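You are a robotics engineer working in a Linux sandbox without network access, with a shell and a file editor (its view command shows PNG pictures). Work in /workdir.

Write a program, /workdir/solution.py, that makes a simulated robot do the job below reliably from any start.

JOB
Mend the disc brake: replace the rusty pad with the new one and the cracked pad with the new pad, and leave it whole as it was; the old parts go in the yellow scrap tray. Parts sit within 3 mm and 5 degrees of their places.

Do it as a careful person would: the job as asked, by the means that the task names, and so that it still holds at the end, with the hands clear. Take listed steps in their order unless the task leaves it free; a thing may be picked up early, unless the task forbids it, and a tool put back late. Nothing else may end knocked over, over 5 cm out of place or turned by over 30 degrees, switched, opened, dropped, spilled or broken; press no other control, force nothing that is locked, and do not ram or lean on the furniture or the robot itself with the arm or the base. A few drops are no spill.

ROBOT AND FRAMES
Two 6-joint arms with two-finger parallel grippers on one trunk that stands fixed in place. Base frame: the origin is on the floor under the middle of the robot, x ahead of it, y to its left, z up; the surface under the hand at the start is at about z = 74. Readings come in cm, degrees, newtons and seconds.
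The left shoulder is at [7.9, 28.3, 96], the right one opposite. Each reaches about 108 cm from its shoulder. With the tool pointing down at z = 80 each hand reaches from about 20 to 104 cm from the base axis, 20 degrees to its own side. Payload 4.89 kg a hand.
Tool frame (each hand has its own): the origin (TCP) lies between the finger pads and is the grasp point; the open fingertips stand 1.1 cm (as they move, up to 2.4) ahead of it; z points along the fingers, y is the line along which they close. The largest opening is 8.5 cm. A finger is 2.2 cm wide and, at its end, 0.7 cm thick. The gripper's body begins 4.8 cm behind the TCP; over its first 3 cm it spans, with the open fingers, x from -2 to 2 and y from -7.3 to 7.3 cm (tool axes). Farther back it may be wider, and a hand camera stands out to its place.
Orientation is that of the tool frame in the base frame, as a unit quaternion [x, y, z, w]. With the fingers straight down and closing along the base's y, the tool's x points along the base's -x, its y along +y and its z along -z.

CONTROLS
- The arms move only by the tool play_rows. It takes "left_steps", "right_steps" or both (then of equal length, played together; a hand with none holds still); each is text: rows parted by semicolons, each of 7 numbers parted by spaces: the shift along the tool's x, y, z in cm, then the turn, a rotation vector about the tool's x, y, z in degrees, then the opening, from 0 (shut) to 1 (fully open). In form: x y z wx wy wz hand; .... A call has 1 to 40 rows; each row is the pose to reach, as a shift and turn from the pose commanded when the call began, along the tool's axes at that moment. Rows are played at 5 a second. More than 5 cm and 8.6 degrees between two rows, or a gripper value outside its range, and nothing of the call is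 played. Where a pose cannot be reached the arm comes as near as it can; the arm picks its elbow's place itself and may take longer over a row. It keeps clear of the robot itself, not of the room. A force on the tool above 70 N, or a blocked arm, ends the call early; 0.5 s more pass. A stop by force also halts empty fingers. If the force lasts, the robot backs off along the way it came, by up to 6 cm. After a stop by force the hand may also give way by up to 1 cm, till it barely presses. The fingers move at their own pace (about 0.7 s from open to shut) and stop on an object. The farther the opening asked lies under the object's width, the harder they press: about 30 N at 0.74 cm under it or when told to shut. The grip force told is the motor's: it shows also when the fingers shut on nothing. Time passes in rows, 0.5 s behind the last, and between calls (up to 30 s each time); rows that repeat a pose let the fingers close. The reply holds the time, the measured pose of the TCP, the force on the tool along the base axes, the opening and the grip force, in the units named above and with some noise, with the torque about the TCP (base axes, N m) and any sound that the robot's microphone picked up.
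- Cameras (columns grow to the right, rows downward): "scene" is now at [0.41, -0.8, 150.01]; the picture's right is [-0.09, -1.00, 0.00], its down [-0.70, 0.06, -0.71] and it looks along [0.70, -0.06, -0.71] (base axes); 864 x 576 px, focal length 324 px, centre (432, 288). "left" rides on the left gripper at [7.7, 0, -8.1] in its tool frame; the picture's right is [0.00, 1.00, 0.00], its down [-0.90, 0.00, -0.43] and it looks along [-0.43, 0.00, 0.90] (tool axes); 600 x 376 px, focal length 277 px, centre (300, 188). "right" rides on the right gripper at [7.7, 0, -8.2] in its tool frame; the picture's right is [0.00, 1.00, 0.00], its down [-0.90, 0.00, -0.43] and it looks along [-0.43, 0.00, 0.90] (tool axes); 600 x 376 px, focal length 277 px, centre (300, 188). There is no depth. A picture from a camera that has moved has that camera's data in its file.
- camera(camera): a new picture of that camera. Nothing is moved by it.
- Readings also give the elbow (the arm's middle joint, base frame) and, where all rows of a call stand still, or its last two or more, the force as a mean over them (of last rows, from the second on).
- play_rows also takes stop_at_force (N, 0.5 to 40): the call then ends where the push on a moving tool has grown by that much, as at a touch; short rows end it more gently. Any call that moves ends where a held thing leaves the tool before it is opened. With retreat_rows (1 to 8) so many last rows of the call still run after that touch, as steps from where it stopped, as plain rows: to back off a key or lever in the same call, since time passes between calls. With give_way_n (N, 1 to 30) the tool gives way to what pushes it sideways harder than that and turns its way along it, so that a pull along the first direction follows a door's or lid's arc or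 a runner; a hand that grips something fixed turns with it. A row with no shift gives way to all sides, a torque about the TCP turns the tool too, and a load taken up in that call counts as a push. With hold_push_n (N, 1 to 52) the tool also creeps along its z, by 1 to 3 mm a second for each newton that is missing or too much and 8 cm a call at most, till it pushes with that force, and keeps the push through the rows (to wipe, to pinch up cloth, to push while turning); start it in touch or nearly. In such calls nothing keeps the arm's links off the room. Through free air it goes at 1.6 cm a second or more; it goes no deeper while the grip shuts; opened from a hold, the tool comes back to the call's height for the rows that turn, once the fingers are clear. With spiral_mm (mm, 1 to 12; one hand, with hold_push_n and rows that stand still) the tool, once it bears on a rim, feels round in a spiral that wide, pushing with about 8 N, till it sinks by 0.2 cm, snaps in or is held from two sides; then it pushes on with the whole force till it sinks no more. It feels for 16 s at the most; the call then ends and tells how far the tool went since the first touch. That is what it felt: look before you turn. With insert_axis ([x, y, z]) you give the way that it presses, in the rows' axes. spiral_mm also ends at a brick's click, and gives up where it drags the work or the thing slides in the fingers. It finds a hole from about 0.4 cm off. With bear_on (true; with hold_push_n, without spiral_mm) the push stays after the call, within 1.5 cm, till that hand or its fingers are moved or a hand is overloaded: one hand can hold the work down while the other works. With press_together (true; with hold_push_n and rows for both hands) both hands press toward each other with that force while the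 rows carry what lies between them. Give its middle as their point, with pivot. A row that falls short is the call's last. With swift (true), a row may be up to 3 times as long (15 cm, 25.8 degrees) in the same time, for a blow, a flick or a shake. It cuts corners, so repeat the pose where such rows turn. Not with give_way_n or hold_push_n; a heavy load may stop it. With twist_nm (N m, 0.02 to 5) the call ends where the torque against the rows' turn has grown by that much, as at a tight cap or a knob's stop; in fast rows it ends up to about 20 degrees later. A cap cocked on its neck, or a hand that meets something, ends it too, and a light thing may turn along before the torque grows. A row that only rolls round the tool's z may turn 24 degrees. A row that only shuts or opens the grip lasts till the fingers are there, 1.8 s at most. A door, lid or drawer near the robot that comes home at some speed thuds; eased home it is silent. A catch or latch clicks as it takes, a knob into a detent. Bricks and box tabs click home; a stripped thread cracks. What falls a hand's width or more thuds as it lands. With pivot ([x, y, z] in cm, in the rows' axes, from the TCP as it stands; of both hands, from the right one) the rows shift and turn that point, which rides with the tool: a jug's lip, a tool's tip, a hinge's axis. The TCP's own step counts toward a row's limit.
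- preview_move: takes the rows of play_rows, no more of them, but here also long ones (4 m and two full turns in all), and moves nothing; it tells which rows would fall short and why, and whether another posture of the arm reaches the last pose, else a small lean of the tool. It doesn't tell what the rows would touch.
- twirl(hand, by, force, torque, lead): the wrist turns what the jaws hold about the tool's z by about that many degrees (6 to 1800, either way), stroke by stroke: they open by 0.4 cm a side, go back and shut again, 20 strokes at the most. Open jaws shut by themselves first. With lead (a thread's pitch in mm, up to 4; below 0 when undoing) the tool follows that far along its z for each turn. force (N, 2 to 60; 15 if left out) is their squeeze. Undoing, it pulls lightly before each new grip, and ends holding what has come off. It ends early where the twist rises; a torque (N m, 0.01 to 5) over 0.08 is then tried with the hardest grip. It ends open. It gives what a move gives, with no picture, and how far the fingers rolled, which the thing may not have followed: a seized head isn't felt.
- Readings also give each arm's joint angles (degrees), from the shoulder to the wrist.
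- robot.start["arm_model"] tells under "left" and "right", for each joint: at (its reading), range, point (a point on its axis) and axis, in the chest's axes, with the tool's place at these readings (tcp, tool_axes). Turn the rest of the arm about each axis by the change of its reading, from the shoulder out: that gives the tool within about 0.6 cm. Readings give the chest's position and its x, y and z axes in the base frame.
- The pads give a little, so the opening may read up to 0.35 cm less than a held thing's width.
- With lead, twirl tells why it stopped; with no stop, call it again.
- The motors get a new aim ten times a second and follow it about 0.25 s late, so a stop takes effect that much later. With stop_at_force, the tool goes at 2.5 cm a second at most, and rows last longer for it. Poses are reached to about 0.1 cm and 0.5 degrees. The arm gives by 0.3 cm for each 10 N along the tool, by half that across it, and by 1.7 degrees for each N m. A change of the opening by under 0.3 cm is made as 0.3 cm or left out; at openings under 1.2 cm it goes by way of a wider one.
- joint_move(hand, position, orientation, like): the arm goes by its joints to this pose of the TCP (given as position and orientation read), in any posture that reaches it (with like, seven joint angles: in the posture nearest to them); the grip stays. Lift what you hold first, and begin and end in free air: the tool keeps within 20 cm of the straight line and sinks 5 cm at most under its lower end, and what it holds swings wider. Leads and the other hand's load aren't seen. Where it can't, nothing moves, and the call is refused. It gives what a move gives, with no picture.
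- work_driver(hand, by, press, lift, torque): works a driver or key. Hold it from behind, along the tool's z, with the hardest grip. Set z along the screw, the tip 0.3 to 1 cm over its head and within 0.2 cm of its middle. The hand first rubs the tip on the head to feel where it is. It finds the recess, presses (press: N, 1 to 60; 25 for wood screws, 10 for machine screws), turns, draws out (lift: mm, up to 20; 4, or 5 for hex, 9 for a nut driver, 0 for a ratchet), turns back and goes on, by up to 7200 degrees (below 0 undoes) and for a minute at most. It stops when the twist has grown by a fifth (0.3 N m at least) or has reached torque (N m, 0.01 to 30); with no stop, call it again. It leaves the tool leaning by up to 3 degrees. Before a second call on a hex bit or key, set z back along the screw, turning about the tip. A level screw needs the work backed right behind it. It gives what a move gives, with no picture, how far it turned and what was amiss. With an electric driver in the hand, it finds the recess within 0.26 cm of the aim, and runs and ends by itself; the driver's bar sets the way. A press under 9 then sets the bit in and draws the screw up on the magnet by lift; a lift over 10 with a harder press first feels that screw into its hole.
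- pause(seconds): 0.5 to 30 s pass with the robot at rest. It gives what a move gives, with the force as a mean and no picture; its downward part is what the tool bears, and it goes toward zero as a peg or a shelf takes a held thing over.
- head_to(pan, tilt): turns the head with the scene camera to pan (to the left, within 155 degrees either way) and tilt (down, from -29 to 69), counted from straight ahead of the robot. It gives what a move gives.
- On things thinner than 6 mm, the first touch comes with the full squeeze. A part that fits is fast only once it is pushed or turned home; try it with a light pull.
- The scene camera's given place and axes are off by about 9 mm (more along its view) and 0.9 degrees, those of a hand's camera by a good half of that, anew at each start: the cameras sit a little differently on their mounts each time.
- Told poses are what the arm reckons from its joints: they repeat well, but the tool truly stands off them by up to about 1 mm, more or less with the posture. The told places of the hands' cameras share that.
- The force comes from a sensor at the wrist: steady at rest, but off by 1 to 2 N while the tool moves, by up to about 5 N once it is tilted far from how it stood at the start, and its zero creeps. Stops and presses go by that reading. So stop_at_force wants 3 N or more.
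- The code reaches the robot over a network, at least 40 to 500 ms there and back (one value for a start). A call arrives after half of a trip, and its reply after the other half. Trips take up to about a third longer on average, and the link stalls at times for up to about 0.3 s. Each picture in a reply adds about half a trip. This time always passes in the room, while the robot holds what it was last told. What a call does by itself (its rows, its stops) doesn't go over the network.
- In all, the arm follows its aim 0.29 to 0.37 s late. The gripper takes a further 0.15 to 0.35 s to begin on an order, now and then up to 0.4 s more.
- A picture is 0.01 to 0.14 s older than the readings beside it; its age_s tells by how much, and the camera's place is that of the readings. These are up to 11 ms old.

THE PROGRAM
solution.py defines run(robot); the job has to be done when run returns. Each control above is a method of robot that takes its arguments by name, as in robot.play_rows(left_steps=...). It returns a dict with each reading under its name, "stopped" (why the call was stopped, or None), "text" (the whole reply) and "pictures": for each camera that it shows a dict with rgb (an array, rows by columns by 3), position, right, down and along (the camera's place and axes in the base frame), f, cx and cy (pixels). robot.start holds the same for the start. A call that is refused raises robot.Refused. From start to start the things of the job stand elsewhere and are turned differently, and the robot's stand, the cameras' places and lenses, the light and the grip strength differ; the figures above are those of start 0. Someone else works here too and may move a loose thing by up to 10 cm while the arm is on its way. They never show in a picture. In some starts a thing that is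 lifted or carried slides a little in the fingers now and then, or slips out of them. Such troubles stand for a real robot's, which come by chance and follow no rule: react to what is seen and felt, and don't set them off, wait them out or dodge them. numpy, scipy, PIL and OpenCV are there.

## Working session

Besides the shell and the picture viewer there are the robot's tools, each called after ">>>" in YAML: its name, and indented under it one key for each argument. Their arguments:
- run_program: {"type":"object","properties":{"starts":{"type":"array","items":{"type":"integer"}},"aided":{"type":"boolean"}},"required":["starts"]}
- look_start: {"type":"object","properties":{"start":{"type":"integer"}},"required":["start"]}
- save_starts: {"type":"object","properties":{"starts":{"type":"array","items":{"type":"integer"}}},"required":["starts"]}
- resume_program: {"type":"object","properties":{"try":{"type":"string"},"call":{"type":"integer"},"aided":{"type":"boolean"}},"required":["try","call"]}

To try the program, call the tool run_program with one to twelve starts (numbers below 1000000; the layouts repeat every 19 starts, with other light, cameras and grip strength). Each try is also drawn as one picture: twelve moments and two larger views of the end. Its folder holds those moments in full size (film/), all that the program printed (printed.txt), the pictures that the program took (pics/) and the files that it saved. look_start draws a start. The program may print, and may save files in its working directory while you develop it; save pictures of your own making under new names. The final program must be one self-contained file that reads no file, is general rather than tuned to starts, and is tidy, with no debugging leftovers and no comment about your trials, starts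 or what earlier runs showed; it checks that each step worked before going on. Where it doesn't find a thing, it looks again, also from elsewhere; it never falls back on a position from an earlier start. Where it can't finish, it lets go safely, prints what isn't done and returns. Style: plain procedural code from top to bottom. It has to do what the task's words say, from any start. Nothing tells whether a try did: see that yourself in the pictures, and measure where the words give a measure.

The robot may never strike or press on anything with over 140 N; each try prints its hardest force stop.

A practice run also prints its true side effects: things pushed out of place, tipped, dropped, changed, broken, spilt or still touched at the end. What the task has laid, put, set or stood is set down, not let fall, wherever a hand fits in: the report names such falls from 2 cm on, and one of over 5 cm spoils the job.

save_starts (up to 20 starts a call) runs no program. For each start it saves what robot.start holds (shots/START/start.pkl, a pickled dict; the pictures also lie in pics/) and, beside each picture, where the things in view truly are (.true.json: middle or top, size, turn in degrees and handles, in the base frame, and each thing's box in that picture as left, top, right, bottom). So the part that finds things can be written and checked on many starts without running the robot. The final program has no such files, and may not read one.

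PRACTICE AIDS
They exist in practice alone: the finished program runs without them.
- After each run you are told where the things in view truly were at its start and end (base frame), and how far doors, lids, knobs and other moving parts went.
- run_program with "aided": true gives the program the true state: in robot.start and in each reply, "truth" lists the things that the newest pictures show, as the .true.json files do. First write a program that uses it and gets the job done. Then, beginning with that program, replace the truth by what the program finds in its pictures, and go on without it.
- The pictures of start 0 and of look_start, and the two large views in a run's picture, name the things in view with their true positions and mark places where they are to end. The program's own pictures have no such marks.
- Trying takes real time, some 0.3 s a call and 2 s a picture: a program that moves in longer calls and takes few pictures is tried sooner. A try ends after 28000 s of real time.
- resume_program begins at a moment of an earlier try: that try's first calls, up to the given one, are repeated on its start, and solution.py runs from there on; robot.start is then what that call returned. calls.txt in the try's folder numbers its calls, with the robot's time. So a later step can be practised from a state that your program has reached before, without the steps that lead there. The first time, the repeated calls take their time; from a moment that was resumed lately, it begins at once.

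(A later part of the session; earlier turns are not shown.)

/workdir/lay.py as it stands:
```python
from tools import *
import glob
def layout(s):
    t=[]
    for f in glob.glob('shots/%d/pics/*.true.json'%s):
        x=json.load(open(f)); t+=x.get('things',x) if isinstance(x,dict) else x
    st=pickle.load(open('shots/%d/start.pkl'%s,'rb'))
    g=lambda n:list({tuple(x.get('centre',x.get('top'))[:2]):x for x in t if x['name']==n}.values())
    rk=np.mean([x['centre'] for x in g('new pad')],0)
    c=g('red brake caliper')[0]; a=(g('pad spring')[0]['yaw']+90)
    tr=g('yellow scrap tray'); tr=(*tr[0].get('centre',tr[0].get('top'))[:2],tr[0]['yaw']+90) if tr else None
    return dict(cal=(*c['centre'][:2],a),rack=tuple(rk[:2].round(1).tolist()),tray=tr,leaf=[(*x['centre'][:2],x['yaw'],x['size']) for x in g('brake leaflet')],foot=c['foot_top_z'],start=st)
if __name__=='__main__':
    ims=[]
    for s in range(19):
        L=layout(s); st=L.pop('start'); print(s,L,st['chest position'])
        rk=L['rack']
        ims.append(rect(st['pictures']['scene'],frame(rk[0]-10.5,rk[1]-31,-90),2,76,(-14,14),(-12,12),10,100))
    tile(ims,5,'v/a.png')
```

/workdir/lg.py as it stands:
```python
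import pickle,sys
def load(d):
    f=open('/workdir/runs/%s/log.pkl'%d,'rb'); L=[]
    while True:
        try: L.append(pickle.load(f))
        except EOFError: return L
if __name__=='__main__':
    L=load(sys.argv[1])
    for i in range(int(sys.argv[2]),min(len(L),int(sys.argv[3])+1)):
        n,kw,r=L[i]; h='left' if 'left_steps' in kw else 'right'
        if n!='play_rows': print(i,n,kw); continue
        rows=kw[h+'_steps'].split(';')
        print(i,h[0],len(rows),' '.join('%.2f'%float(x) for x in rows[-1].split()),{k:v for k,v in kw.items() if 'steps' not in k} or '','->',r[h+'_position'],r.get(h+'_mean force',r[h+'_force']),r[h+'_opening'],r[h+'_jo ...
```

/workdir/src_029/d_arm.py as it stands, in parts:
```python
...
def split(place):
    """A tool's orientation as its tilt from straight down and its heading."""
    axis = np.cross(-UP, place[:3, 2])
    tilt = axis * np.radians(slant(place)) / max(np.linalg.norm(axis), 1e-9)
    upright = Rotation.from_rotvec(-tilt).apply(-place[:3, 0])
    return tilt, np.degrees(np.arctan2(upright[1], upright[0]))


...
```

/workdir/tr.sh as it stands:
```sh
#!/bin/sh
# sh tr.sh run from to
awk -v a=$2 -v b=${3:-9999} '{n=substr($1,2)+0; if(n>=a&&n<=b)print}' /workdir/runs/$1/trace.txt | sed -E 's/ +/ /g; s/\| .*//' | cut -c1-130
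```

```bash
cd /workdir; sh tr.sh 029_start84 358 600 | grep -v "refine\|   move" | awk '!/hunt/ || $6>0.6' | head -60
```

```text
#358 move r [-13.06 13.59 3.55] o1.79 F[ 3.2 -1.6 -1.4] T [0.17 0.42 0.07] 
#360 SIMDROP new pad [81.58 2.94 87.06]
#362 == recover new pad -1 0 t=1014
#362 == fetch new pad -1 True t=1014
#362 == find_part new pad t=1014
#365 changed_spots [[82.0, 3.0], [76.0, -0.0], [85.0, 10.0], [78.0, 10.0], [92.0, 10.0], [82.0, 17.0]]
#373 hunt new pad n3 r7 1.11 [80.74 13.37 77.39] sl88 nov1 err 2.15 true new pad tilt 90
#373 == pick_up new pad t=1046
#373 plan_berth left w6.2 slant50 at [68.57 19. 74. ] sl0
#379 move l [-15.82 16.16 4.62] o7.60 F[ 1.7 -1.1 -0.3] T [0.16 0.19 0.07] 
#380 close_on True left w6.2 slant38 o6.21 off [ 0. -0. 0.04]
#380 == put_away left t=1080
#383 move l [-18.76 20.03 15.12] o6.21 F[ 1.5 -1.1 -3.3] T [0.2 0.2 0.01] 
#383 plan_berth left w6.2 slant50 at [68.57 19. 74. ] sl0
#388 move l [-29.15 13.65 2.19] o6.21 F[-1. -0. 3.9] T [0.38 0.18 0.03] STOP
#388 lower 2.18
#390 fetch None
#390 == fetch new pad -1 False t=1115
#390 == find_part new pad t=1115
#394 changed_spots [[69.0, 19.0], [72.0, 13.0], [64.0, 14.0], [79.0, 12.0], [68.0, 7.0], [86.0, 13.0], [83.0, 6.0], [76.0, 1.0], [
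#402 hunt new pad n3 r7 1.60 [68.51 13.96 74.7 ] sl90 nov1 err 0.12 true new pad tilt 90
#402 == pick_up new pad t=1146
#402 plan_berth left w6.2 slant50 at [68.57 19. 74. ] sl0
#407 move l [-26.46 10.22 2.17] o7.52 F[-0.8 0. 2.8] T [0.26 0.1 0.01] 
#408 close_on True left w6.2 slant40 o6.21 off [ 0.03 -0.04 0.04]
#408 == put_away left t=1171
#411 move l [-24.3 5.69 15.1 ] o6.21 F[-0.7 -0.1 -0.4] T [0.28 0.1 0.01] 
#411 plan_berth left w6.2 slant50 at [68.57 19. 74. ] sl0
#418 move l [-29.23 13.66 -0.05] o6.21 F[-0.5 -0. 3.9] T [ 0.38 0.21 -0.01] STOP
#418 lower -0.05
#420 fetch None
#420 == fetch new pad -1 True t=1220
#420 == find_part new pad t=1220
#424 changed_spots [[69.0, 19.0], [62.0, 19.0], [76.0, 19.0], [66.0, 13.0], [73.0, 12.0], [80.0, 13.0], [77.0, 6.0], [87.0, 13.0],
#432 hunt new pad n3 r7 1.55 [68.62 18.57 78.35] sl0 nov1 err 0.09 true new pad tilt 0
#432 == pick_up new pad t=1251
#432 plan_berth left w6.2 slant0 at [68.57 19. 74. ] sl0
#437 move l [-29.15 13.71 5.55] o7.52 F[ 0.4 -1.1 0.9] T [0.17 0.04 0.01] 
#438 close_on True left w6.2 slant0 o6.21 off [ 0.01 -0.04 -0.03]
#438 == put_away left t=1282
#441 move l [-29.17 13.74 13.51] o6.21 F[ 0.6 -1.2 -1.9] T [ 0.2 0.12 -0.03] 
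#441 plan_berth left w6.2 slant0 at [68.57 19. 74. ] sl0
#446 move l [-29.24 13.77 -0. ] o6.21 F[ 0.9 -1. -1.3] T [ 0.15 0.11 -0.01] STOP
#446 lower -0.00
#448 fetch None
#448 == fetch new pad -1 False t=1319
#448 == find_part new pad t=1319
#452 changed_spots [[69.0, 19.0], [63.0, 16.0], [76.0, 21.0], [72.0, 13.0], [79.0, 12.0], [86.0, 13.0], [77.0, 2.0], [83.0, 6.0], 
#460 hunt new pad n3 r7 1.54 [68.67 18.72 78.35] sl0 nov1 err 0.14 true new pad tilt 0
#460 == pick_up new pad t=1348
#460 plan_berth left w6.2 slant0 at [68.57 19. 74. ] sl0
#465 move l [-29.22 13.92 5.59] o7.65 F[ 0.4 -1.3 0.8] T [0.2 0.07 0.01] 
#466 close_on True left w6.2 slant0 o6.21 off [ 0.03 0.02 -0. ]
#466 == put_away left t=1379
#469 move l [-29.24 14. 13.49] o6.21 F[ 0.5 -1.3 -2. ] T [ 0.19 0.04 -0.03] 
#469 plan_berth left w6.2 slant0 at [68.57 19. 74. ] sl0
#474 move l [-29.26 13.67 0.02] o6.21 F[ 0.5 -1.3 -1.1] T [ 0.18 0.07 -0.02] STOP
#474 lower 0.02
#476 fetch None
#476 == fetch new pad -1 True t=1417
```

```bash
cd /workdir; sh tr.sh 029_start99 38 40; sh tr.sh 029_start137 38 40; sh tr.sh 028_start99 38 40;  sh tr.sh 028_start80 36 41; grep -h "sight right tray" runs/029_start99/trace.txt | head -1; cat > t26.py <<'E'
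from dev import *
f=open('runs/029_start99/log.pkl','rb'); ims=[]
for i in range(41):
    n,kw,r=pickle.load(f)
    if n=='camera' and i>=38: ims.append(r['pictures'][kw['camera']]['rgb'])
Image.fromarray(np.hstack(ims)).save('v/a.png')
E
python t26.py
```

```text
#38 refine [ 70.55 -18.27 0.14] 0.53
#38 refine [ 70.55 -20.07 0. ] 0.63
#38 sight right tray True 
#38 == locate right block t=83
#40 refine [70.99 -7.22 -0.05] 0.60
#40 refine [70.98 -8.35 -0.25] 0.90
#40 sight right block True 
#38 refine [ 69.91 -18.4 0.35] 0.18
#38 refine [ 70.7 -19.91 0.27] 0.81
#38 sight right tray True 
#38 == locate right block t=90
#40 refine [69.99 -5.82 2.97] 0.07
#40 refine [71.12 -8.46 -0. ] 0.97
#40 sight right block True 
#39 refine [70.99 -7.28 -0.24] 0.60
#39 refine [70.99 -8.34 -0.22] 0.92
#39 sight right block True 
#40 == carry_out take out the first pin pin -1 ready t=92
#40 == pull_pin -1 t=92
#40 == steady -1 -1 t=92
#36 refine [ 70.57 -19.61 0.24] 0.61
#36 refine [ 70.57 -19.93 0.27] 0.72
#36 sight right tray True 
#36 == locate right block t=84
#38 refine [71. -8.48 -0.07] 0.84
#38 refine [71. -8.48 -0.08] 0.84
#38 sight right block True 
#39 == carry_out take out the first pin pin -1 ready t=93
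#39 == pull_pin -1 t=93
#39 == steady -1 -1 t=93
#38   sight right tray True | yellow scrap tray None -90.0 None; yellow scrap tray [70.6, -19.9, 75.5] -90.0 0
```

View /workdir/v/a.png

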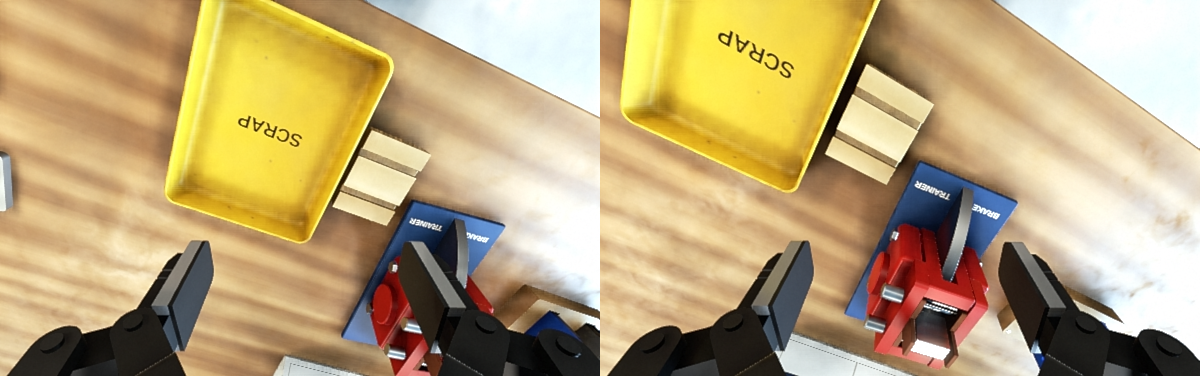

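```bash
cd /workdir; cat > t27.py <<'E'
import glob,re,numpy as np
for d in sorted(glob.glob('runs/02[7-9]_*')+glob.glob('runs/03*')):
    T=open(d+'/trace.txt').read().split('\n')
    for i,l in enumerate(T):
        m=re.match(r'#(\d+) +sight (\w+) (.*?) (True|False) \|(.*)',l)
        if not m: continue
        (a,sa),(b,sb)=[(np.array(x.split('[')[1].split(']')[0].split(),float),float(x.split()[-1])) for x in T[i-2:i]]
        if np.linalg.norm((a-b)[:2])>.25 and abs(sa-sb)<.3 or max(sa,sb)<.5:
            tr=re.findall(r'\[([-\d.]+), ([-\d.]+), [-\d.]+\]',m.group(5))
            print(d[5:],m.group(1),m.group(3),m.group(4),a,sa,b,sb,tr[:2])
E
python t27.py | cut -c1-170
```

```text
027_start62 296 tray True [ 73.13 -28.22   0.65] 0.85 [ 73.12 -27.92   0.62] 0.88 [('73.0', '-28.1')]
027_start64 22 caliper True [85.72 16.03 -6.9 ] 0.49 [85.72 16.03 -6.91] 0.48 [('85.5', '15.6')]
027_start64 387 new pad True [68.28 38.78 -1.52] 0.49 [68.29 38.78 -1.45] 0.48 [('85.8', '17.0'), ('68.4', '38.3')]
027_start65 37 tray True [ 82.09 -34.91  -8.83] 0.49 [ 85.12 -35.38  -8.91] 0.72 [('85.2', '-35.4')]
027_start65 184 rack True [81.58 12.42  0.19] 0.46 [81.58 12.42  0.2 ] 0.46 [('81.5', '15.4'), ('81.5', '9.6')]
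027_start65 236 new pad True [68.54  6.97 -2.31] 0.47 [68.54  6.97 -2.31] 0.46 [('68.5', '6.6'), ('81.5', '9.6')]
027_start68 345 new pad True [68.7  16.74 -0.09] 0.42 [68.7  16.74 -0.09] 0.41 [('84.8', '6.6'), ('68.6', '16.3')]
027_start72 5 caliper True [82.94 10.27  3.66] 0.23 [86.26 10.61  4.3 ] 0.46 [('87.5', '10.9')]
027_start74 466 block True [ 7.094e+01 -8.390e+00  4.000e-02] 0.75 [77.54 -8.4  -0.16] 0.58 []
028_start118 305 tray True [ 70.65 -19.88   0.18] 0.76 [ 70.64 -19.52   0.16] 0.9 [('70.6', '-19.9')]
028_start118 373 new pad True [68.43 16.81 -0.21] 0.39 [68.43 16.81 -0.21] 0.4 [('82.5', '4.4'), ('68.5', '16.2')]
028_start77 5 caliper True [83.86 12.48 20.47] 0.42 [83.22 12.23 20.52] 0.39 [('83.8', '12.2')]
028_start80 19 rack True [81.9  22.55  1.4 ] 0.45 [81.63 22.55  0.51] 0.67 [('81.5', '25.4'), ('81.5', '19.6')]
028_start80 36 tray True [ 70.57 -19.61   0.24] 0.61 [ 70.57 -19.93   0.27] 0.72 [('70.6', '-19.9')]
028_start80 347 new pad True [68.74 16.89  0.66] 0.44 [68.74 16.89  0.71] 0.45 [('82.5', '4.4'), ('68.6', '16.3')]
028_start81 387 new pad True [68.68 12.09  1.15] 0.42 [68.68 12.09  1.15] 0.42 [('83.0', '0.5'), ('68.6', '11.6')]
028_start84 339 tray True [ 85.29 -34.96  -9.34] 0.88 [ 85.24 -35.31  -9.3 ] 0.79 [('85.2', '-35.4')]
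028_start99 37 tray True [ 70.57 -18.29   0.19] 0.55 [ 70.57 -20.05   0.14] 0.63 [('70.6', '-19.9')]
028_start99 295 block True [71.02 -8.35 -0.14] 0.65 [71.01 -7.06 -0.13] 0.59 []
028_start99 396 tray True [ 70.71 -17.93   1.55] 0.85 [ 70.73 -18.63   1.63] 0.88 [('70.8', '-19.0')]
028_start99 517 tray True [ 70.7  -17.52   1.94] 0.41 [ 70.74 -19.19   1.66] 0.48 [('70.8', '-19.0')]
028_start99 546 tray True [ 70.72 -17.47   1.88] 0.54 [ 70.76 -19.18   1.68] 0.62 [('70.8', '-19.0')]
029_start137 6 caliper True [82.43  3.5   5.26] 0.19 [83.12  2.7   5.39] 0.46 [('82.6', '3.1')]
029_start76 6 caliper True [81.9  14.27 -5.62] 0.36 [79.4  14.51 -5.65] 0.62 [('79.2', '14.1')]
029_start76 37 tray True [ 74.07 -23.2    7.08] 0.62 [ 73.53 -23.27   7.01] 0.9 [('73.6', '-23.2')]
029_start78 6 caliper True [ 84.03  13.36 -21.48] 0.39 [ 84.03  13.37 -21.58] 0.38 [('83.8', '13.0')]
029_start82 6 caliper True [ 84.41  10.4  -18.09] 0.46 [ 84.41  10.4  -18.08] 0.46 [('84.4', '11.5')]
029_start82 189 tray True [ 86.1  -21.97  -4.89] 0.54 [ 86.19 -20.87  -4.79] 0.71 [('86.2', '-21.8')]
029_start82 359 spring False [72.75 28.5   0.29] 0.0 [91.58 29.9  -8.01] 0.0 [('70.6', '20.5'), ('79.0', '-46.0')]
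029_start83 38 tray True [84.13 -8.34 18.74] 0.48 [ 84.75 -10.17  18.78] 0.65 [('84.6', '-10.0')]
029_start85 23 caliper True [ 85.16  14.25 -42.71] 0.47 [ 85.16  14.25 -42.71] 0.47 [('85.7', '13.9')]
029_start99 38 tray True [ 70.55 -18.27   0.14] 0.53 [ 70.55 -20.07   0.  ] 0.63 [('70.6', '-19.9')]
```

```bash
cd /workdir; ls; wc -l src/*; cat src/a_geo.py src/b_models.py
```

```text
chk1.py
crop.py
dd.py
dev.py
drops.pkl
e1.py
e10.py
e2.py
e3.py
e4.py
e5.py
e6.py
e7.py
e8.py
e9.py
ed.py
ev.sh
fit0.py
fnd.py
found_new.pkl
found_spr.pkl
good.pkl
hooks.py
kin.py
lay.py
lg.py
lib0.py
lib1.py
mk.sh
mont.py
o1.txt
o2.txt
pics
reach.py
reach2.py
res.npy
runs
shots
sightings.pkl
solution.py
src
src_022
src_026
src_027
src_028
src_029
start0
summ.py
t1.py
t10.py
t11.py
t12.py
t13.py
t14.py
t15.py
t16.py
t17.py
t18.py
t19.py
t2.py
t20.py
t21.py
t22.py
t23.py
t24.py
t25.py
t26.py
t27.py
t3.py
t4.py
t5.py
t6.py
t7.py
t8.py
t8a.py
t9.py
tools.py
tr.sh
v
var.py
x0.npy
x1.py
x2.py
x3.py
x4.py
   83 src/a_geo.py
   77 src/b_models.py
  287 src/c_see.py
  239 src/d_arm.py
  198 src/e_find.py
  492 src/f_skills.py
  168 src/g_rescue.py
   95 src/h_run.py
 1639 total
"""Replace both pads of the disc brake and put the old ones in the scrap tray.

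Lengths are in cm, angles in degrees, forces in N. A place is a 4x4 matrix in
the base frame. The caliper's own axes are u (along the disc), v (along the
pins, away from their heads) and z (up from the table).
"""
import contextlib
import itertools

import cv2
import numpy as np
from scipy.optimize import least_squares
from scipy.spatial.transform import Rotation

TABLE = 74.0
HANDS = ("left", "right")
UP = np.array([0.0, 0.0, 1.0])


class Trouble(Exception):
    """A step could not be done."""


state = {}


# ---------------------------------------------------------------- geometry

def shift(x=0.0, y=0.0, z=0.0):
    place = np.eye(4)
    place[:3, 3] = x, y, z
    return place


def turn(axis, degrees):
    place = np.eye(4)
    place[:3, :3] = Rotation.from_euler(axis, degrees, degrees=True).as_matrix()
    return place


def on_table(x, y, yaw):
    return shift(x, y, TABLE) @ turn("z", yaw)


def flat(place):
    """The x, y and yaw of a place."""
    return np.array([*place[:2, 3], np.degrees(np.arctan2(place[1, 0], place[0, 0]))])


def apply(place, points):
    return np.asarray(points, float) @ place[:3, :3].T + place[:3, 3]


def inverse(place):
    return np.linalg.inv(place)


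def unit(vectors):
    return vectors / np.linalg.norm(vectors, axis=-1, keepdims=True)


def wrap(degrees):
    return (degrees + 180) % 360 - 180


def rotation_vector(matrix):
    return Rotation.from_matrix(matrix[:3, :3]).as_rotvec(degrees=True)


def apart(place, other_place):
    return np.linalg.norm((place - other_place)[:3, 3])


def slant(place):
    """The angle between a tool's fingers and straight down."""
    return np.degrees(np.arccos(np.clip(-place[2, 2], -1, 1)))


def pointing(heading, pitch=0.0, lean=0.0):
    """Fingers down; tipped toward the heading by pitch, then toward x by lean."""
    return turn("y", -lean) @ turn("z", heading) @ turn("y", 180 - pitch)


# ---------------------------------------------------------------- the things

def box(x, y, z, colour=None):
    """A box by its spans; a single number is a half width. Without colour it only hides."""
    spans = np.array([(-s, s) if np.isscalar(s) else sorted(s) for s in (x, y, z)], float)
    return spans[:, 0], spans[:, 1], colour


def placed(model, place):
    """The boxes of a model after a shift and whole quarter turns."""
    return [box(*apply(place, [low, high]).T, colour) for low, high, colour in model]


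def corners(model):
    return np.array([corner for low, high, _ in model for corner in itertools.product(*zip(low, high))])


def centre(model):
    return (corners(model).min(0) + corners(model).max(0)) / 2


SIDES = (-1, 1)
CALIPER = [
    box(11.24, 5.6, (0.38, 0.8), "blue"),
    *[box(4.53, (s * 2.12, s * 3.39), (7.0, 9.2), "red") for s in SIDES],
    *[box((s * 3.16, s * 4.53), 2.12, (7.0, 9.2), "red") for s in SIDES],
    *[box(4.4, (s * 2.2, s * 4.6), (0.8, 7.0)) for s in SIDES],
    *[box((s * 3.3, s * 4.4), 2.2, (0.8, 7.0)) for s in SIDES],
    *[box(1.8, (s * 4.6, s * 5.6), (2.3, 6.0)) for s in SIDES],
    *[box((s * 1.4, s * 2.6), (-5.2, -3.4), (7.8, 9.0)) for s in SIDES],
    box(10.0, 0.6, (0.8, 3.0)), box(8.3, 0.6, (3.0, 5.2)), box(6.3, 0.6, (5.2, 6.8)),
    box(0.9, 2.1, (9.3, 11.5)),
]
PAD, OLD_PAD = ([box(3.1, 0.25, (0, 6.5), colour), box(0.9, 0.25, (6.5, 8.7), colour),
                 box(2.9, (-1.15, -0.25), (0.1, 5.0), "grey")] for colour in ("blue", "rust"))
IN_RACK = {s: shift(0, s * 3.35, 0.58) @ turn("z", 90 - s * 90) for s in SIDES}
RACK = [box(4.5, 6.0, (0, 2.2), "plain")]
BLOCK = [box(4.2, 3.1, (0, 1.6), "plain"),
         *[box(x, 3.1, (1.99, 2.0), "bright") for x in ((-4.2, -2.33), (-1.67, 1.67), (2.33, 4.2))]]
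TRAY = [
    box(8.8, 6.8, (0, 0.4), "yellow"),
    *[box((s * 8.7, s * (8.9 + w)), 6.9 + w, z, "yellow") for s in SIDES for w, z in ((0, (0, 2.7)), (0.6, (2.7, 3)))],
    *[box(8.9 + w, (s * 6.7, s * (6.9 + w)), z, "yellow") for s in SIDES for w, z in ((0, (0, 2.7)), (0.6, (2.7, 3)))],
]
SPRING = [box(0.7, 1.5, (0, 3.2), "grey"),
          *[box((s * x, s * 2.8), 1.5, z, "grey") for s in SIDES for x, z in ((0.6, (0, 0.15)), (2.65, (0.15, 0.8)))]]
SPRING_EDGE = [box((s * a, s * b), (1.4, 1.5), z, "grey") for s in SIDES for a, b, z in (
    (0, 0.7, (3.03, 3.2)), (0.53, 0.7, (0, 3.2)), (0.53, 2.8, (0, 0.17)), (2.63, 2.8, (0, 0.8)))]
PIN = [box(0.55, (-1.8, 0), 0.55, "grey"), box(0.26, (0, 6.9), 0.26, "grey")]

HOLDERS = {"rack": (RACK, PAD), "block": (BLOCK, [(low, high, None) for low, high, _ in PIN])}
PAD_SEAT = {s: shift(0, s * 1.83, 2.8) @ turn("z", 90 - s * 90) for s in SIDES}
PIN_SEAT = {s: shift(s * 2.0, -3.4, 8.4) for s in SIDES}
SPRING_SEAT = shift(z=7.78)

# width: where the job grips the part.
# looks: what shows of it, the half width of its slimmest feature, the tilts about x and y at which it rests.
# holds: ways to pick it up, each a place whose y the fingers close along, a width and a depth.
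# berths: tilts about x and y to set it down at, the best group first.
FLAT = [(90, 0), (-90, 0)]
PAD_HOLDS = [(shift(z=4.2) @ turn("z", 90), 6.2, 0.8), (shift(z=7.7) @ turn("z", 90), 1.8, 0.9),
             *[(shift(s * 2.3, 0, 3.25) @ turn("x", 90), 6.5, 0.8) for s in SIDES], (shift(0, -0.45, 3.6), 1.4, 0.5)]
PARTS = {
    "pin": {"model": PIN, "seats": PIN_SEAT, "width": 1.2, "looks": [(PIN, 0.22, [(-3, 0)])],
            "holds": [(shift(y=-0.9) @ turn("z", 90), 1.2, 0.5), (shift(y=2.0) @ turn("z", 90), 0.5, 0.4)],
            "berths": [[(-3, 0)]]},
    "spring": {"model": SPRING, "seats": {0: SPRING_SEAT}, "width": 1.4,
               "looks": [(SPRING, 0.6, [(0, 0), (0, 132), (0, 180)]), (SPRING_EDGE, 0.09, [(90, 0)])],
               "holds": [(shift(z=2.0) @ turn("z", 90), 1.4, 0.9), (shift(z=1.7), 3.0, 1.1)],
               "berths": [[(0, 0)], [(0, 35), (0, -35), (20, 0), (-20, 0)], [(0, 55), (0, -55)], [*FLAT, (0, 132)]]},
    "old pad": {"model": OLD_PAD, "seats": PAD_SEAT, "width": 1.8, "looks": [(OLD_PAD, 1, FLAT)],
                "holds": PAD_HOLDS, "berths": [FLAT, [(60, 0), (-60, 0), (120, 0), (-120, 0)]]},
    "new pad": {"model": PAD, "seats": PAD_SEAT, "width": 1.8, "looks": [(PAD, 1, [*FLAT, (0, 0)])],
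                "holds": PAD_HOLDS, "berths": [[(0, 0)], FLAT]},
}
```

```bash
cd /workdir; cat src/c_see.py src/d_arm.py
```

```text
# ---------------------------------------------------------------- seeing

def make_view(name, picture, opening):
    """A picture with its camera's told place and one map for each colour."""
    rgb = cv2.GaussianBlur(picture["rgb"].astype(np.float32), (0, 0), 0.6)
    r, g, b = np.moveaxis(rgb + 8, 2, 0)
    ramp = lambda value, low, high: np.clip((value - low) / (high - low), 0, 1)
    warmth = np.log(r / g)
    wood = np.median(warmth[r >= min(1.2, (r / b).max()) * b - 1])
    maps = {
        "red": ramp((r - g - np.maximum(g - b, 0)) / r, 0.1, 0.45),
        "blue": ramp((b - r) / (b + r), 0.0, 0.25),
        "yellow": ramp(1 - b / np.minimum(r, g), 0.45, 0.65) * ramp(g / r, 0.55, 0.68),
        "grey": ramp(np.hypot(warmth, np.log(g / b)), 0.5, 0.14),
        "rust": ramp(abs(warmth - wood - 0.33), 0.3, 0.05),
        "bright": 3 * np.log(g),
    }
    left, _, right = np.linalg.svd(np.array([picture[k] for k in ("right", "down", "along")]).T)
    told = shift(*picture["position"])
    told[:3, :3] = left @ right
    rows, columns = np.indices(r.shape)
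    clear = np.ones(r.shape, np.float32)
    if name in HANDS:
        clear[(rows > 212 + 2 * opening) & (abs(columns - picture["cx"]) > 12 * opening - 22)] = 0
    return {"name": name, "rgb": rgb, "maps": maps, "clear": clear, "told": told,
            "f": picture["f"], "centre": np.array([picture["cx"], picture["cy"]])}


def camera_place(view, mount=None):
    """Where the camera really is: the told place, corrected by the error of its mount."""
    mount = state["mount"][view["name"]] if mount is None else mount
    error = shift(*mount[:3])
    error[:3, :3] = Rotation.from_rotvec(mount[3:], degrees=True).as_matrix()
    return view["told"] @ error


def pixels_of(view, local):
    return view["centre"] + view["f"] * local[..., :2] / np.maximum(local[..., 2:], 0.1)


def project(view, points, mount=None):
    return pixels_of(view, apply(inverse(camera_place(view, mount)), points))


def sample(image, pixels):
    at = np.clip(pixels.reshape(-1, pixels.shape[-2], 2) - 0.5, -9, 9999).astype(np.float32)
    return cv2.remap(image, at, None, cv2.INTER_LINEAR).reshape(pixels.shape[:-1] + image.shape[2:])


def crossings(model, eye, points):
    """For each sight line and box: where the line enters it (1 is at the point), else infinity."""
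    lows, highs = (np.array([part[k] for part in model]) for k in (0, 1))
    lines = (points - eye)[:, None] + 1e-9
    a, b = (lows - eye) / lines, (highs - eye) / lines
    enter, leave = np.minimum(a, b).max(2), np.maximum(a, b).min(2)
    return np.where((enter < leave) & (leave > 0), enter, np.inf)


def in_sight(eye, points, model):
    """Which of a model's points are not hidden behind another known thing."""
    free = np.ones(len(points), bool)
    for name, place in state["places"].items():
        if state["models"][name] is not model:
            local = apply(inverse(place), np.vstack([eye, points]))
            free &= crossings(state["models"][name], local[0], local[1:]).min(1) > 0.98
    return free


def outline(model, eye, spacing):
    """Points on the visible colour borders of a model, their outward directions and colours."""
    points, outward, owners = [], [], []
    for index, (low, high, colour) in enumerate(model):
        ends, facing = (low, high), (eye < low, eye > high)
        for along, i, j in itertools.product(range(3), (0, 1), (0, 1)) if colour not in (None, "plain") else ():
            a, b = (along + 1) % 3, (along + 2) % 3
            count = int((high[along] - low[along]) / spacing + 0.3)
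            if count and facing[i][a] != facing[j][b]:
                edge = np.empty((count, 3))
                edge[:, along] = np.linspace(low[along], high[along], count + 2)[1:-1]
                edge[:, a], edge[:, b] = ends[i][a], ends[j][b]
                side = unit(np.cross(edge - eye, np.eye(3)[along]))
                points.append(edge)
                outward.append(side * np.sign(side[0] @ (edge[0] - (low + high) / 2)))
                owners += [index] * count
    points, outward = np.vstack(points), np.vstack(outward)
    palette = np.array([str(part[2]) for part in model])
    colours = palette[owners]
    inside, outside = (crossings(model, eye, points + s * outward) for s in (-0.1, 0.1))
    inside[np.arange(len(points)), owners] = outside[np.arange(len(points)), owners] = np.inf
    behind = palette[outside.argmin(1)]
    stands_out = np.isinf(outside.min(1)) | (behind != colours) & (behind != "None")
    keep = (np.minimum(inside, outside).min(1) > 0.985) & stands_out
    return points[keep], outward[keep], colours[keep]


def contrast(view, inner, outer, colours):
    """How much more of its colour each inner pixel shows than its outer partner."""
    result = np.zeros(inner.shape[:-1], np.float32)
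    for colour in set(colours):
        mine = colours == colour
        here, there = (sample(view["maps"][colour], pixels[..., mine, :]) for pixels in (inner, outer))
        result[..., mine] = np.clip(here - there, -1, 1)
    return result * sample(view["clear"], inner) * sample(view["clear"], outer)


def search(view, model, guess, reach, sweep, step):
    """The x, y and yaw within reach and sweep of the guess at which the model fits best."""
    radius = max(np.abs([part[k][:2] for part in model for k in (0, 1)]).max(), 4.0)
    best = np.array(guess, float)
    eye = camera_place(view)[:3, 3]
    pixel = np.linalg.norm(eye - [*best[:2], TABLE]) / view["f"]
    while True:
        turn_step = np.degrees(step / radius) * 1.3
        offsets = step * np.arange(-round(reach / step), round(reach / step) + 1)
        grid = np.array([(x, y, 0) for x in offsets for y in offsets])[:, None]
        found = []
        for yaw in best[2] + turn_step * np.arange(-round(sweep / turn_step), round(sweep / turn_step) + 1):
            place = on_table(*best[:2], yaw)
            points, outward, colours = outline(model, apply(inverse(place), eye), radius / 10)
            width = max(0.8 * step, 1.2 * pixel)
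            inner, outer = (project(view, apply(place, points + s * outward) + grid) for s in (-width, width))
            scores = contrast(view, inner, outer, colours).mean(1)
            found.append((scores.max(), *(best[:2] + grid[scores.argmax(), 0, :2]), yaw))
        score, *best = max(found)
        best = np.array(best)
        if step < 1.5 * pixel:
            return best, score
        reach, sweep, step = 1.3 * step, 1.3 * turn_step, step / 2.5


def borders(view, model, place, span):
    """Model points, the pixels where the picture shows their borders, and the borders' normals."""
    eye = camera_place(view)[:3, 3]
    points, outward, colours = outline(model, apply(inverse(place), eye), 0.3)
    pixels = project(view, apply(place, points))
    clear = sample(view["clear"], pixels[None])[0] * in_sight(eye, apply(place, points + 0.1 * outward), model)
    normals = unit(project(view, apply(place, points + 0.05 * outward)) - pixels)
    steps = np.arange(-span - 1, span + 1.01, 0.25)
    lines = pixels + steps[:, None, None] * normals
    profile = sum(sample(view["rgb"], lines + s * normals[:, ::-1] * [1, -1]) for s in (-1.2, 0, 1.2))
    slope = np.linalg.norm(profile[8:] - profile[:-8], axis=2)
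    match = contrast(view, lines[4:-4] - 2 * normals, lines[4:-4] + 2 * normals, colours)
    peak = (slope[1:-1] >= slope[2:]) & (slope[1:-1] >= slope[:-2]) & (slope[1:-1] > 20)
    merit = peak * match[1:-1] * np.sqrt(slope[1:-1])
    i, k = merit.argmax(0) + 1, np.arange(len(points))
    before, top, after = slope[i - 1, k], slope[i, k], slope[i + 1, k]
    offset = steps[i + 4] + 0.125 * (before - after) / np.minimum(before - 2 * top + after, -1e-6)
    seen = peak[i - 1, k] & (match[i, k] * clear > 0.25)
    return points[seen], (pixels + offset[:, None] * normals)[seen], normals[seen], clear.sum()


def misfit(view, place, found, mount=None):
    points, pixels, normals = found[:3]
    return ((project(view, apply(place, points), mount) - pixels) * normals).sum(1)


def refine(views, model, guess):
    """The place that fits the borders best, and the share of the outline that bears it out."""
    pose = np.array(guess, float)
    for span in (3, 2, 1.5):
        found = [borders(view, model, on_table(*pose), span) for view in views]
        start = pose
        errors = lambda p: np.concatenate(
            [misfit(view, on_table(*p), f) for view, f in zip(views, found)] + [(p - start) * [1, 1, 0.1]])
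        pose = least_squares(errors, pose, loss="cauchy", f_scale=span / 4).x
    share = (abs(errors(pose)[:-3]) < 0.8).sum() / max(sum(f[3] for f in found), 30)
    return on_table(*pose), share


def calibrate(views, place):
    """Fit a hand camera's mount error and the caliper's place to several views of it."""
    name = views[0]["name"]
    places = [on_table(*search(view, CALIPER, flat(place), 2.0, 5, 0.5)[0]) for view in views]
    values = np.r_[flat(place), state["mount"][name]]
    for span in (5, 4, 2.5, 1.5, 1.5):
        found = [borders(view, CALIPER, seen_at, span) for view, seen_at in zip(views, places)]
        errors = lambda p: np.concatenate(
            [misfit(view, on_table(*p[:3]), f, p[3:]) for view, f in zip(views, found)] + [p[3:]])
        values = least_squares(errors, values, loss="cauchy", f_scale=span / 3).x
        state["mount"][name] = values[3:]
        places = [on_table(*values[:3])] * len(views)
    return places[0]


# ---------------------------------------------------------------- seeing a part that lies anyhow

PART_COLOURS = ["blue", "grey", "rust"]
SIGHT_LINES = np.array([turn("z", 137.5 * k) @ turn("y", np.degrees(np.arccos(1 - (k + 0.5) / 150)))
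                        for k in range(300)])[:, :3, 2]


def depth_map(view):
    """How far off the known surface is in each pixel; one that could pass for a part counts as nearer."""
    camera = camera_place(view)
    rows, columns = (index[1::2, 1::2] for index in np.indices(view["clear"].shape))
    rays = (np.c_[columns.ravel(), rows.ravel()] - view["centre"]) / view["f"]
    points = np.vstack([camera[:3, 3], apply(camera, np.c_[rays, np.ones(len(rays))])])
    depth = (points[0, 2] - TABLE) / np.maximum(points[0, 2] - points[1:, 2], 1e-3)
    for name, place in state["places"].items():
        local = apply(inverse(place), points)
        for part in state["models"][name]:
            margin = 1.2 if part[2] in (None, *PART_COLOURS) else 0
            depth = np.minimum(depth, crossings([part], local[0], local[1:])[:, 0] - margin)
    return cv2.resize(depth.reshape(rows.shape).astype(np.float32), view["clear"].shape[::-1], interpolation=cv2.INTER_NEAREST)


def outlines(model):
    """Points, outward directions and colour numbers of a model's outline along each sight line."""
    rows = []
    for line in SIGHT_LINES:
        points, outward, colours = outline(model, 30 * line, 0.25)
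        pick = np.linspace(0, len(points) - 1, 96).round().astype(int)
        rows.append((points[pick], outward[pick], np.searchsorted(PART_COLOURS, colours[pick])))
    return [np.array(column) for column in zip(*rows)]


def likeness(views, shapes, poses, inside, outside):
    """For each pose: how well the views differ between just inside and just outside its outline."""
    total = count = 0
    for view in views:
        local = inverse(camera_place(view)) @ poses
        turns, spots = local[:, :3, :3], local[:, :3, 3]
        line = (np.einsum("hij,hi->hj", turns, -spots) @ SIGHT_LINES.T).argmax(1)
        points, outward, colours = (column[line, ::3 if outside > 0.4 else 1] for column in shapes)
        ends = [(points + s * outward) @ turns.transpose(0, 2, 1) + spots[:, None] for s in (-inside, outside)]
        inner, outer = (pixels_of(view, end) for end in ends)
        seen = sample(view["clear"], inner) * sample(view["clear"], outer) * (ends[0][..., 2] < sample(view["depth"], inner) + 0.3)
        spread = 2 * int((outside - inside) * view["f"] / max(np.median(spots[:, 2]), 10) / 2) + 1
        maps = cv2.dilate(view["stack"], np.ones((spread, spread)))
        colour = np.take_along_axis(sample(maps, inner) - sample(maps, outer), colours[..., None], 2)[..., 0]
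        tone = np.minimum(np.linalg.norm(sample(view["tones"], inner) - sample(view["tones"], outer), axis=2), 0.6)
        total, count = total + ((colour + tone / 1.5) * seen).mean(1), count + seen.mean(1)
    return 1.7 * total / (count + 2.1)


def novelty(points):
    """For each point: 1 where the head camera sees a change, -1 where it sees none, 0 where it can't see."""
    view = state["changes"]
    local = apply(inverse(camera_place(view)), points)
    changed, depth = (sample(view[name], pixels_of(view, local)[None])[0] for name in ("changed", "depth"))
    return np.where(changed > 0.5, 1, -1 * (local[:, 2] < depth))


def hunt(views, kind, near, reach, spurned):
    """The best score and place of a part around a point, resting on the table or leaning on things."""
    for view in views:
        if "depth" not in view:
            view.update(depth=depth_map(view), tones=np.log(view["rgb"] + 20),
                        stack=np.dstack([view["maps"][colour] for colour in PART_COLOURS]))
    chance, count, found = np.random.default_rng(0), 30000, []
    centred = shift(*-centre(PARTS[kind]["model"]))
    body = placed(PARTS[kind]["model"], centred)
    size = np.linalg.norm(corners(body), axis=1).max()
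    floor = lambda poses: TABLE - (poses[:, 2, :3] @ corners(body).T).min(1)
    for model, slim, rests in PARTS[kind]["looks"]:
        shapes = outlines(placed(model, centred))

        def rate(poses, width):
            batches = np.array_split(poses, len(poses) // 4000 + 1)
            scores = np.concatenate([likeness(views, shapes, batch, min(slim, width), width) for batch in batches])
            for spot in spurned:
                scores[np.linalg.norm(poses[:, :3, 3] - spot, axis=1) < 2.5] = -1
            return scores + 0.2 * novelty(poses[:, :3, 3]) - 0.004 * np.linalg.norm(poses[:, :2, 3] - near[:2], axis=1)

        for leaning in (False, True):
            poses = np.tile(np.eye(4), (count, 1, 1))
            resting = Rotation.from_euler("xyz", np.c_[chance.choice(rests, count), chance.uniform(0, 360, count)], degrees=True)
            poses[:, :3, :3] = (Rotation.from_quat(chance.normal(size=(count, 4))) if leaning else resting).as_matrix()
            poses[:, :2, 3] = chance.normal(near[:2], reach / 2, (count, 2))
            poses[:, 2, 3] = floor(poses) + leaning * 10 * chance.random(count) ** 2
            scores = rate(poses, size / 5)
            for keep, rounds, width in ((800, 5, size / 6), (250, 8, size / 9), (50, 14, 0.33), (8, 30, 0.22)):
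                poses = poses[np.argsort(-scores)[:keep]]
                for _ in range(rounds):
                    trials = poses.repeat(8, 0)
                    steps = chance.normal(0, width, (8 * keep, 6)) * np.tile(np.linspace(0, 1, 8), keep)[:, None]
                    trials[:, :3, :3] = Rotation.from_rotvec(steps[:, 3:] * (leaning, leaning, 1) * 1.5 / size).as_matrix() @ trials[:, :3, :3]
                    trials[:, :3, 3] += 0.7 * steps[:, :3]
                    trials[:, 2, 3] = np.maximum(leaning * trials[:, 2, 3], floor(trials))
                    scores = rate(trials, width).reshape(keep, 8)
                    poses, scores = trials[8 * np.arange(keep) + scores.argmax(1)], scores.max(1)
            for score, pose in zip(scores, poses):
                trust = 1.05 if not leaning else 1 if clearance(apply(pose, filled(body))) < 1 else 0.7
                found.append((trust * score, pose @ centred))
    return max(found, key=lambda entry: entry[0])


# ---------------------------------------------------------------- reach and room

GAP = 1.35  # how much wider than a part the fingers open


def joints_for(hand, place):
    """The six joint angles that put the tool at a place, or None."""
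    arm = state["arms"][hand]
    bearing = np.degrees(np.arctan2(*(place[:3, 3] - arm["point"][0])[1::-1]))
    angles = arm["at"].copy()
    angles[0] = arm["axis"][0, 2] * bearing - 12
    angles[5] = angles[0] - arm["axis"][0, 2] * split(place)[1]
    for _ in range(30):
        chain, axes, points = np.eye(4), [], []
        for axis, point, change in zip(arm["axis"], arm["point"], np.radians(angles - arm["at"])):
            axes.append(chain[:3, :3] @ axis)
            points.append(apply(chain, point))
            joint = np.eye(4)
            joint[:3, :3] = cv2.Rodrigues(axis * change)[0]
            joint[:3, 3] = point - joint[:3, :3] @ point
            chain = chain @ joint
        now, axes = chain @ arm["tool"], np.array(axes)
        error = np.r_[place[:3, 3] - now[:3, 3], 20 * np.radians(rotation_vector(place @ inverse(now)))]
        if np.linalg.norm(error) < 0.05:
            angles[5] = wrap(angles[5])
            return angles
        jacobian = np.r_[np.cross(axes, now[:3, 3] - points).T, 20 * axes.T]
        change = np.degrees(np.linalg.solve(jacobian.T @ jacobian + 0.5 * np.eye(6), jacobian.T @ error))
        angles += change * min(1, 20 / abs(change).max())
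    return None


def ease(hand, places):
    """Degrees by which the arm stays off its limits and its stretched postures at these places."""
    least, limits = 90, state["arms"][hand]["range"]
    for place in places:
        angles = joints_for(hand, place)
        if angles is None:
            return -1
        least = min(least, angles[2], 80 - abs(angles[4] - 90) + 10,
                    2 * (angles - limits[:, 0])[[0, 1, 3, 5]].min(), 2 * (limits[:, 1] - angles).min())
    return least


def fingertips(width):
    """How far the fingertips stand ahead of the tool's origin at this opening."""
    return 2.4 - 1.3 * (max(width, 0) / 8.5) ** 2.4


def hand_shape(width):
    """Points over the fingers, body and camera of a hand about to grip this width, in its tool frame."""
    half = (width + GAP) / 2
    parts = [box(2.0, 6.3 + min(half / 4, 1), (-7.8, -4.8)), box(1.8, 4.5 + half / 1.6, (-4.8, -3.2)),
             box(4.0, 4.5, (-20, -7.8)), box((4, 10.2), 2.4, (-11.5, -7.2))]
    for s in SIDES:
        parts += [box(1.1, (s * half, s * (half + 0.75)), (0.8, fingertips(width))),
                  box(1.1, (s * half, s * (half + 1.4)), (-1.6, 0.8)),
                  box(1.6, (s * half, s * (half + 2.6)), (-3.2, -1.6))]
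    return filled(parts)


def filled(model):
    spans = [[np.linspace(a, b, min(int((b - a) / 0.6) + 2, 7)) for a, b in zip(low, high)] for low, high, _ in model]
    return np.vstack([list(itertools.product(*s)) for s in spans])


def clearance(points, skip=()):
    """The least distance from these points to the known things; inside one, the depth under its top."""
    least = 99.0
    for name, place in state["places"].items():
        if name not in skip:
            lows, highs = (np.array([part[k] for part in state["models"][name]]) for k in (0, 1))
            local = apply(inverse(place), points)[:, None]
            gaps = np.linalg.norm(np.maximum(np.maximum(lows - local, local - highs), 0), axis=2)
            least = min(least, np.where(gaps > 0, gaps, (local - highs)[..., 2]).min())
    return least


def room(places, width, skip=()):
    """How far a hand at these places keeps from the table and the things on it."""
    shape = hand_shape(width)
    points = np.vstack([apply(place, shape) for place in places])
    return min(clearance(points, skip), points[:, 2].min() - TABLE)


def choose(options, what):
    """The first of (choice, hand, places, room) that is comfortable, else the least awkward."""
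    best = (0, None)
    for choice, hand, places, gap in options:
        merit = min(gap / 0.6, 1) if gap > 0.6 * best[0] else 0
        merit = merit and min(merit, (ease(hand, places) - 6) / 22)
        if merit >= 1:
            return choice
        best = max(best, (merit, choice), key=lambda entry: entry[0])
    if best[1] is None:
        raise Trouble(f"no arm has the reach and the room to {what}")
    return best[1]


def load_shape(hand):
    """Points over the part that a hand holds, in its tool frame."""
    held = state["held"][hand]
    return apply(held["at"], filled(PARTS[held["kind"]]["model"])) if held else np.zeros((0, 3))


def raised(hand, place):
    """The place, lifted until the hand and its load would pass over everything."""
    points = np.vstack([hand_shape(8.5 * state["grip"][hand] - GAP), load_shape(hand)])
    return shift(z=max(0, TABLE + 13 - apply(place, points)[:, 2].min())) @ place


# ---------------------------------------------------------------- moving

def reading(hand, name):
    return np.array(state["reply"][f"{hand}_{name}"])


def tool(hand):
    place = shift(*reading(hand, "position"))
    place[:3, :3] = Rotation.from_quat(reading(hand, "orientation")).as_matrix()
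    return place


def load_on(hand, axes):
    """Force and torque on the tool, along the axes of a place."""
    force = state["reply"].get(f"{hand}_mean force", reading(hand, "force"))
    return np.array([force, reading(hand, "torque")]) @ axes[:3, :3]


def split(place):
    """A tool's orientation as its tilt from straight down and its heading."""
    axis = np.cross(-UP, place[:3, 2])
    tilt = axis * np.radians(slant(place)) / max(np.linalg.norm(axis), 1e-9)
    upright = Rotation.from_rotvec(-tilt).apply(-place[:3, 0])
    return tilt, np.degrees(np.arctan2(upright[1], upright[0]))


def play(hand, rows, **options):
    """Play rows of shift and turn; False if a touch ended them early."""
    text = ";".join(" ".join(f"{value:.4f}" for value in (*row, state["grip"][hand])) for row in rows)
    try:
        state["reply"] = state["robot"].play_rows(**{f"{hand}_steps": text}, **options)
    except state["robot"].Refused as refusal:
        raise Trouble(f"a move was refused ({refusal})") from None
    stopped = state["reply"]["stopped"]
    state["snapped"] |= "snap" in state["reply"]["text"]
    if state["held"][hand]:
        state["astray"] = (tool(hand) @ state["held"][hand]["at"])[:3, 3]
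        if reading(hand, "opening") < 0.25 or "left the tool" in (stopped or ""):
            kind, state["held"][hand] = state["held"][hand]["kind"], None
            raise Trouble(f"the {kind} slipped out of the fingers")
    if stopped and "stop_at_force" not in options:
        raise Trouble(stopped)
    return not stopped


def move(hand, goal, step=4.0, guard=None, rest=2):
    """Go straight to the goal; with a guard, stop at a touch of that force and return False."""
    start = tool(hand)
    (tilt_from, heading), (tilt_to, final) = split(start), split(goal)
    swing = wrap(final - heading)
    angles = joints_for(hand, goal) if abs(swing) > 20 else None
    if angles is not None:
        now = reading(hand, "joint angles")
        by_joints = state["arms"][hand]["axis"][0, 2] * (angles[0] - angles[5] - now[0] + now[6])
        swing += 360 * round((by_joints - swing) / 360)
    angle = abs(swing) + np.degrees(np.linalg.norm(tilt_to - tilt_from))
    needed = max(apart(goal, start) / step, angle / min(8, 12 * step))
    legs = int(needed / 22) + 1
    count = int(np.ceil(1.5 * needed / legs + 0.01))
    last = start
    for leg in range(legs):
        rows, back = [], inverse(last)
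        for t in np.arange(1, count + 1) / count:
            t = (leg + t * t * (3 - 2 * t)) / legs
            last = shift(*start[:3, 3] + t * (goal - start)[:3, 3])
            last[:3, :3] = Rotation.from_rotvec(tilt_from + t * (tilt_to - tilt_from)).as_matrix()
            last = last @ pointing(heading + t * swing)
            rows.append([*(back @ last)[:3, 3], *rotation_vector(back @ last)])
        if not play(hand, rows + rows[-1:] * rest, **({"stop_at_force": guard} if guard else {})):
            return False
    return True


def settle(hand, goal, step=4.0, within=0.15):
    """Go through free air to the goal and take out what is left of the error."""
    for _ in range(3):
        move(hand, goal, step, rest=3)
        error = inverse(goal) @ tool(hand)
        off = max(np.linalg.norm(error[:3, 3]), np.linalg.norm(rotation_vector(error)) / 5)
        if off < within:
            break
    if off > 0.5 + within:
        raise Trouble(f"the {hand} arm fell short of a pose")


def travel(hand, goal, within=0.3):
    """Go up, over the things on the table and down to the goal."""
    start = tool(hand)
    between = inverse(start) @ goal
    if np.linalg.norm((goal - start)[:2, 3]) > 1.5 or np.linalg.norm(rotation_vector(between)) > 6:
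        for place, high in ((start, raised(hand, start)), (goal, raised(hand, goal))):
            if high[2, 3] > place[2, 3] + 0.3:
                move(hand, high, rest=0)
    settle(hand, goal, within=within)


def nudge(hand, axes, offset, **options):
    """Move the tool by an offset along the axes of a place."""
    return move(hand, shift(*axes[:3, :3] @ offset) @ tool(hand), **options)


def set_fingers(hand, opening):
    if state["grip"][hand] != opening / 8.5:
        state["grip"][hand] = opening / 8.5
        play(hand, [np.zeros(6)] * 6)


def park(hand):
    """Take a hand out of the way; with a load it stays low and over the table."""
    x, y, z = (68, 32, 18) if state["held"][hand] else (50, 46, 33)
    place = shift(x, y if hand == "left" else -y, TABLE + z) @ pointing(0)
    if apart(tool(hand), place) > 2:
        travel(hand, place, within=1)


def other(hand):
    return HANDS[hand == "left"]


def call_on(hand, opening):
    """Park the other hand, lift this one clear and set its fingers."""
    park(other(hand))
    high = raised(hand, tool(hand))
    if apart(high, tool(hand)) > 0.3:
        move(hand, high, step=2, rest=0)
    set_fingers(hand, opening)
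```

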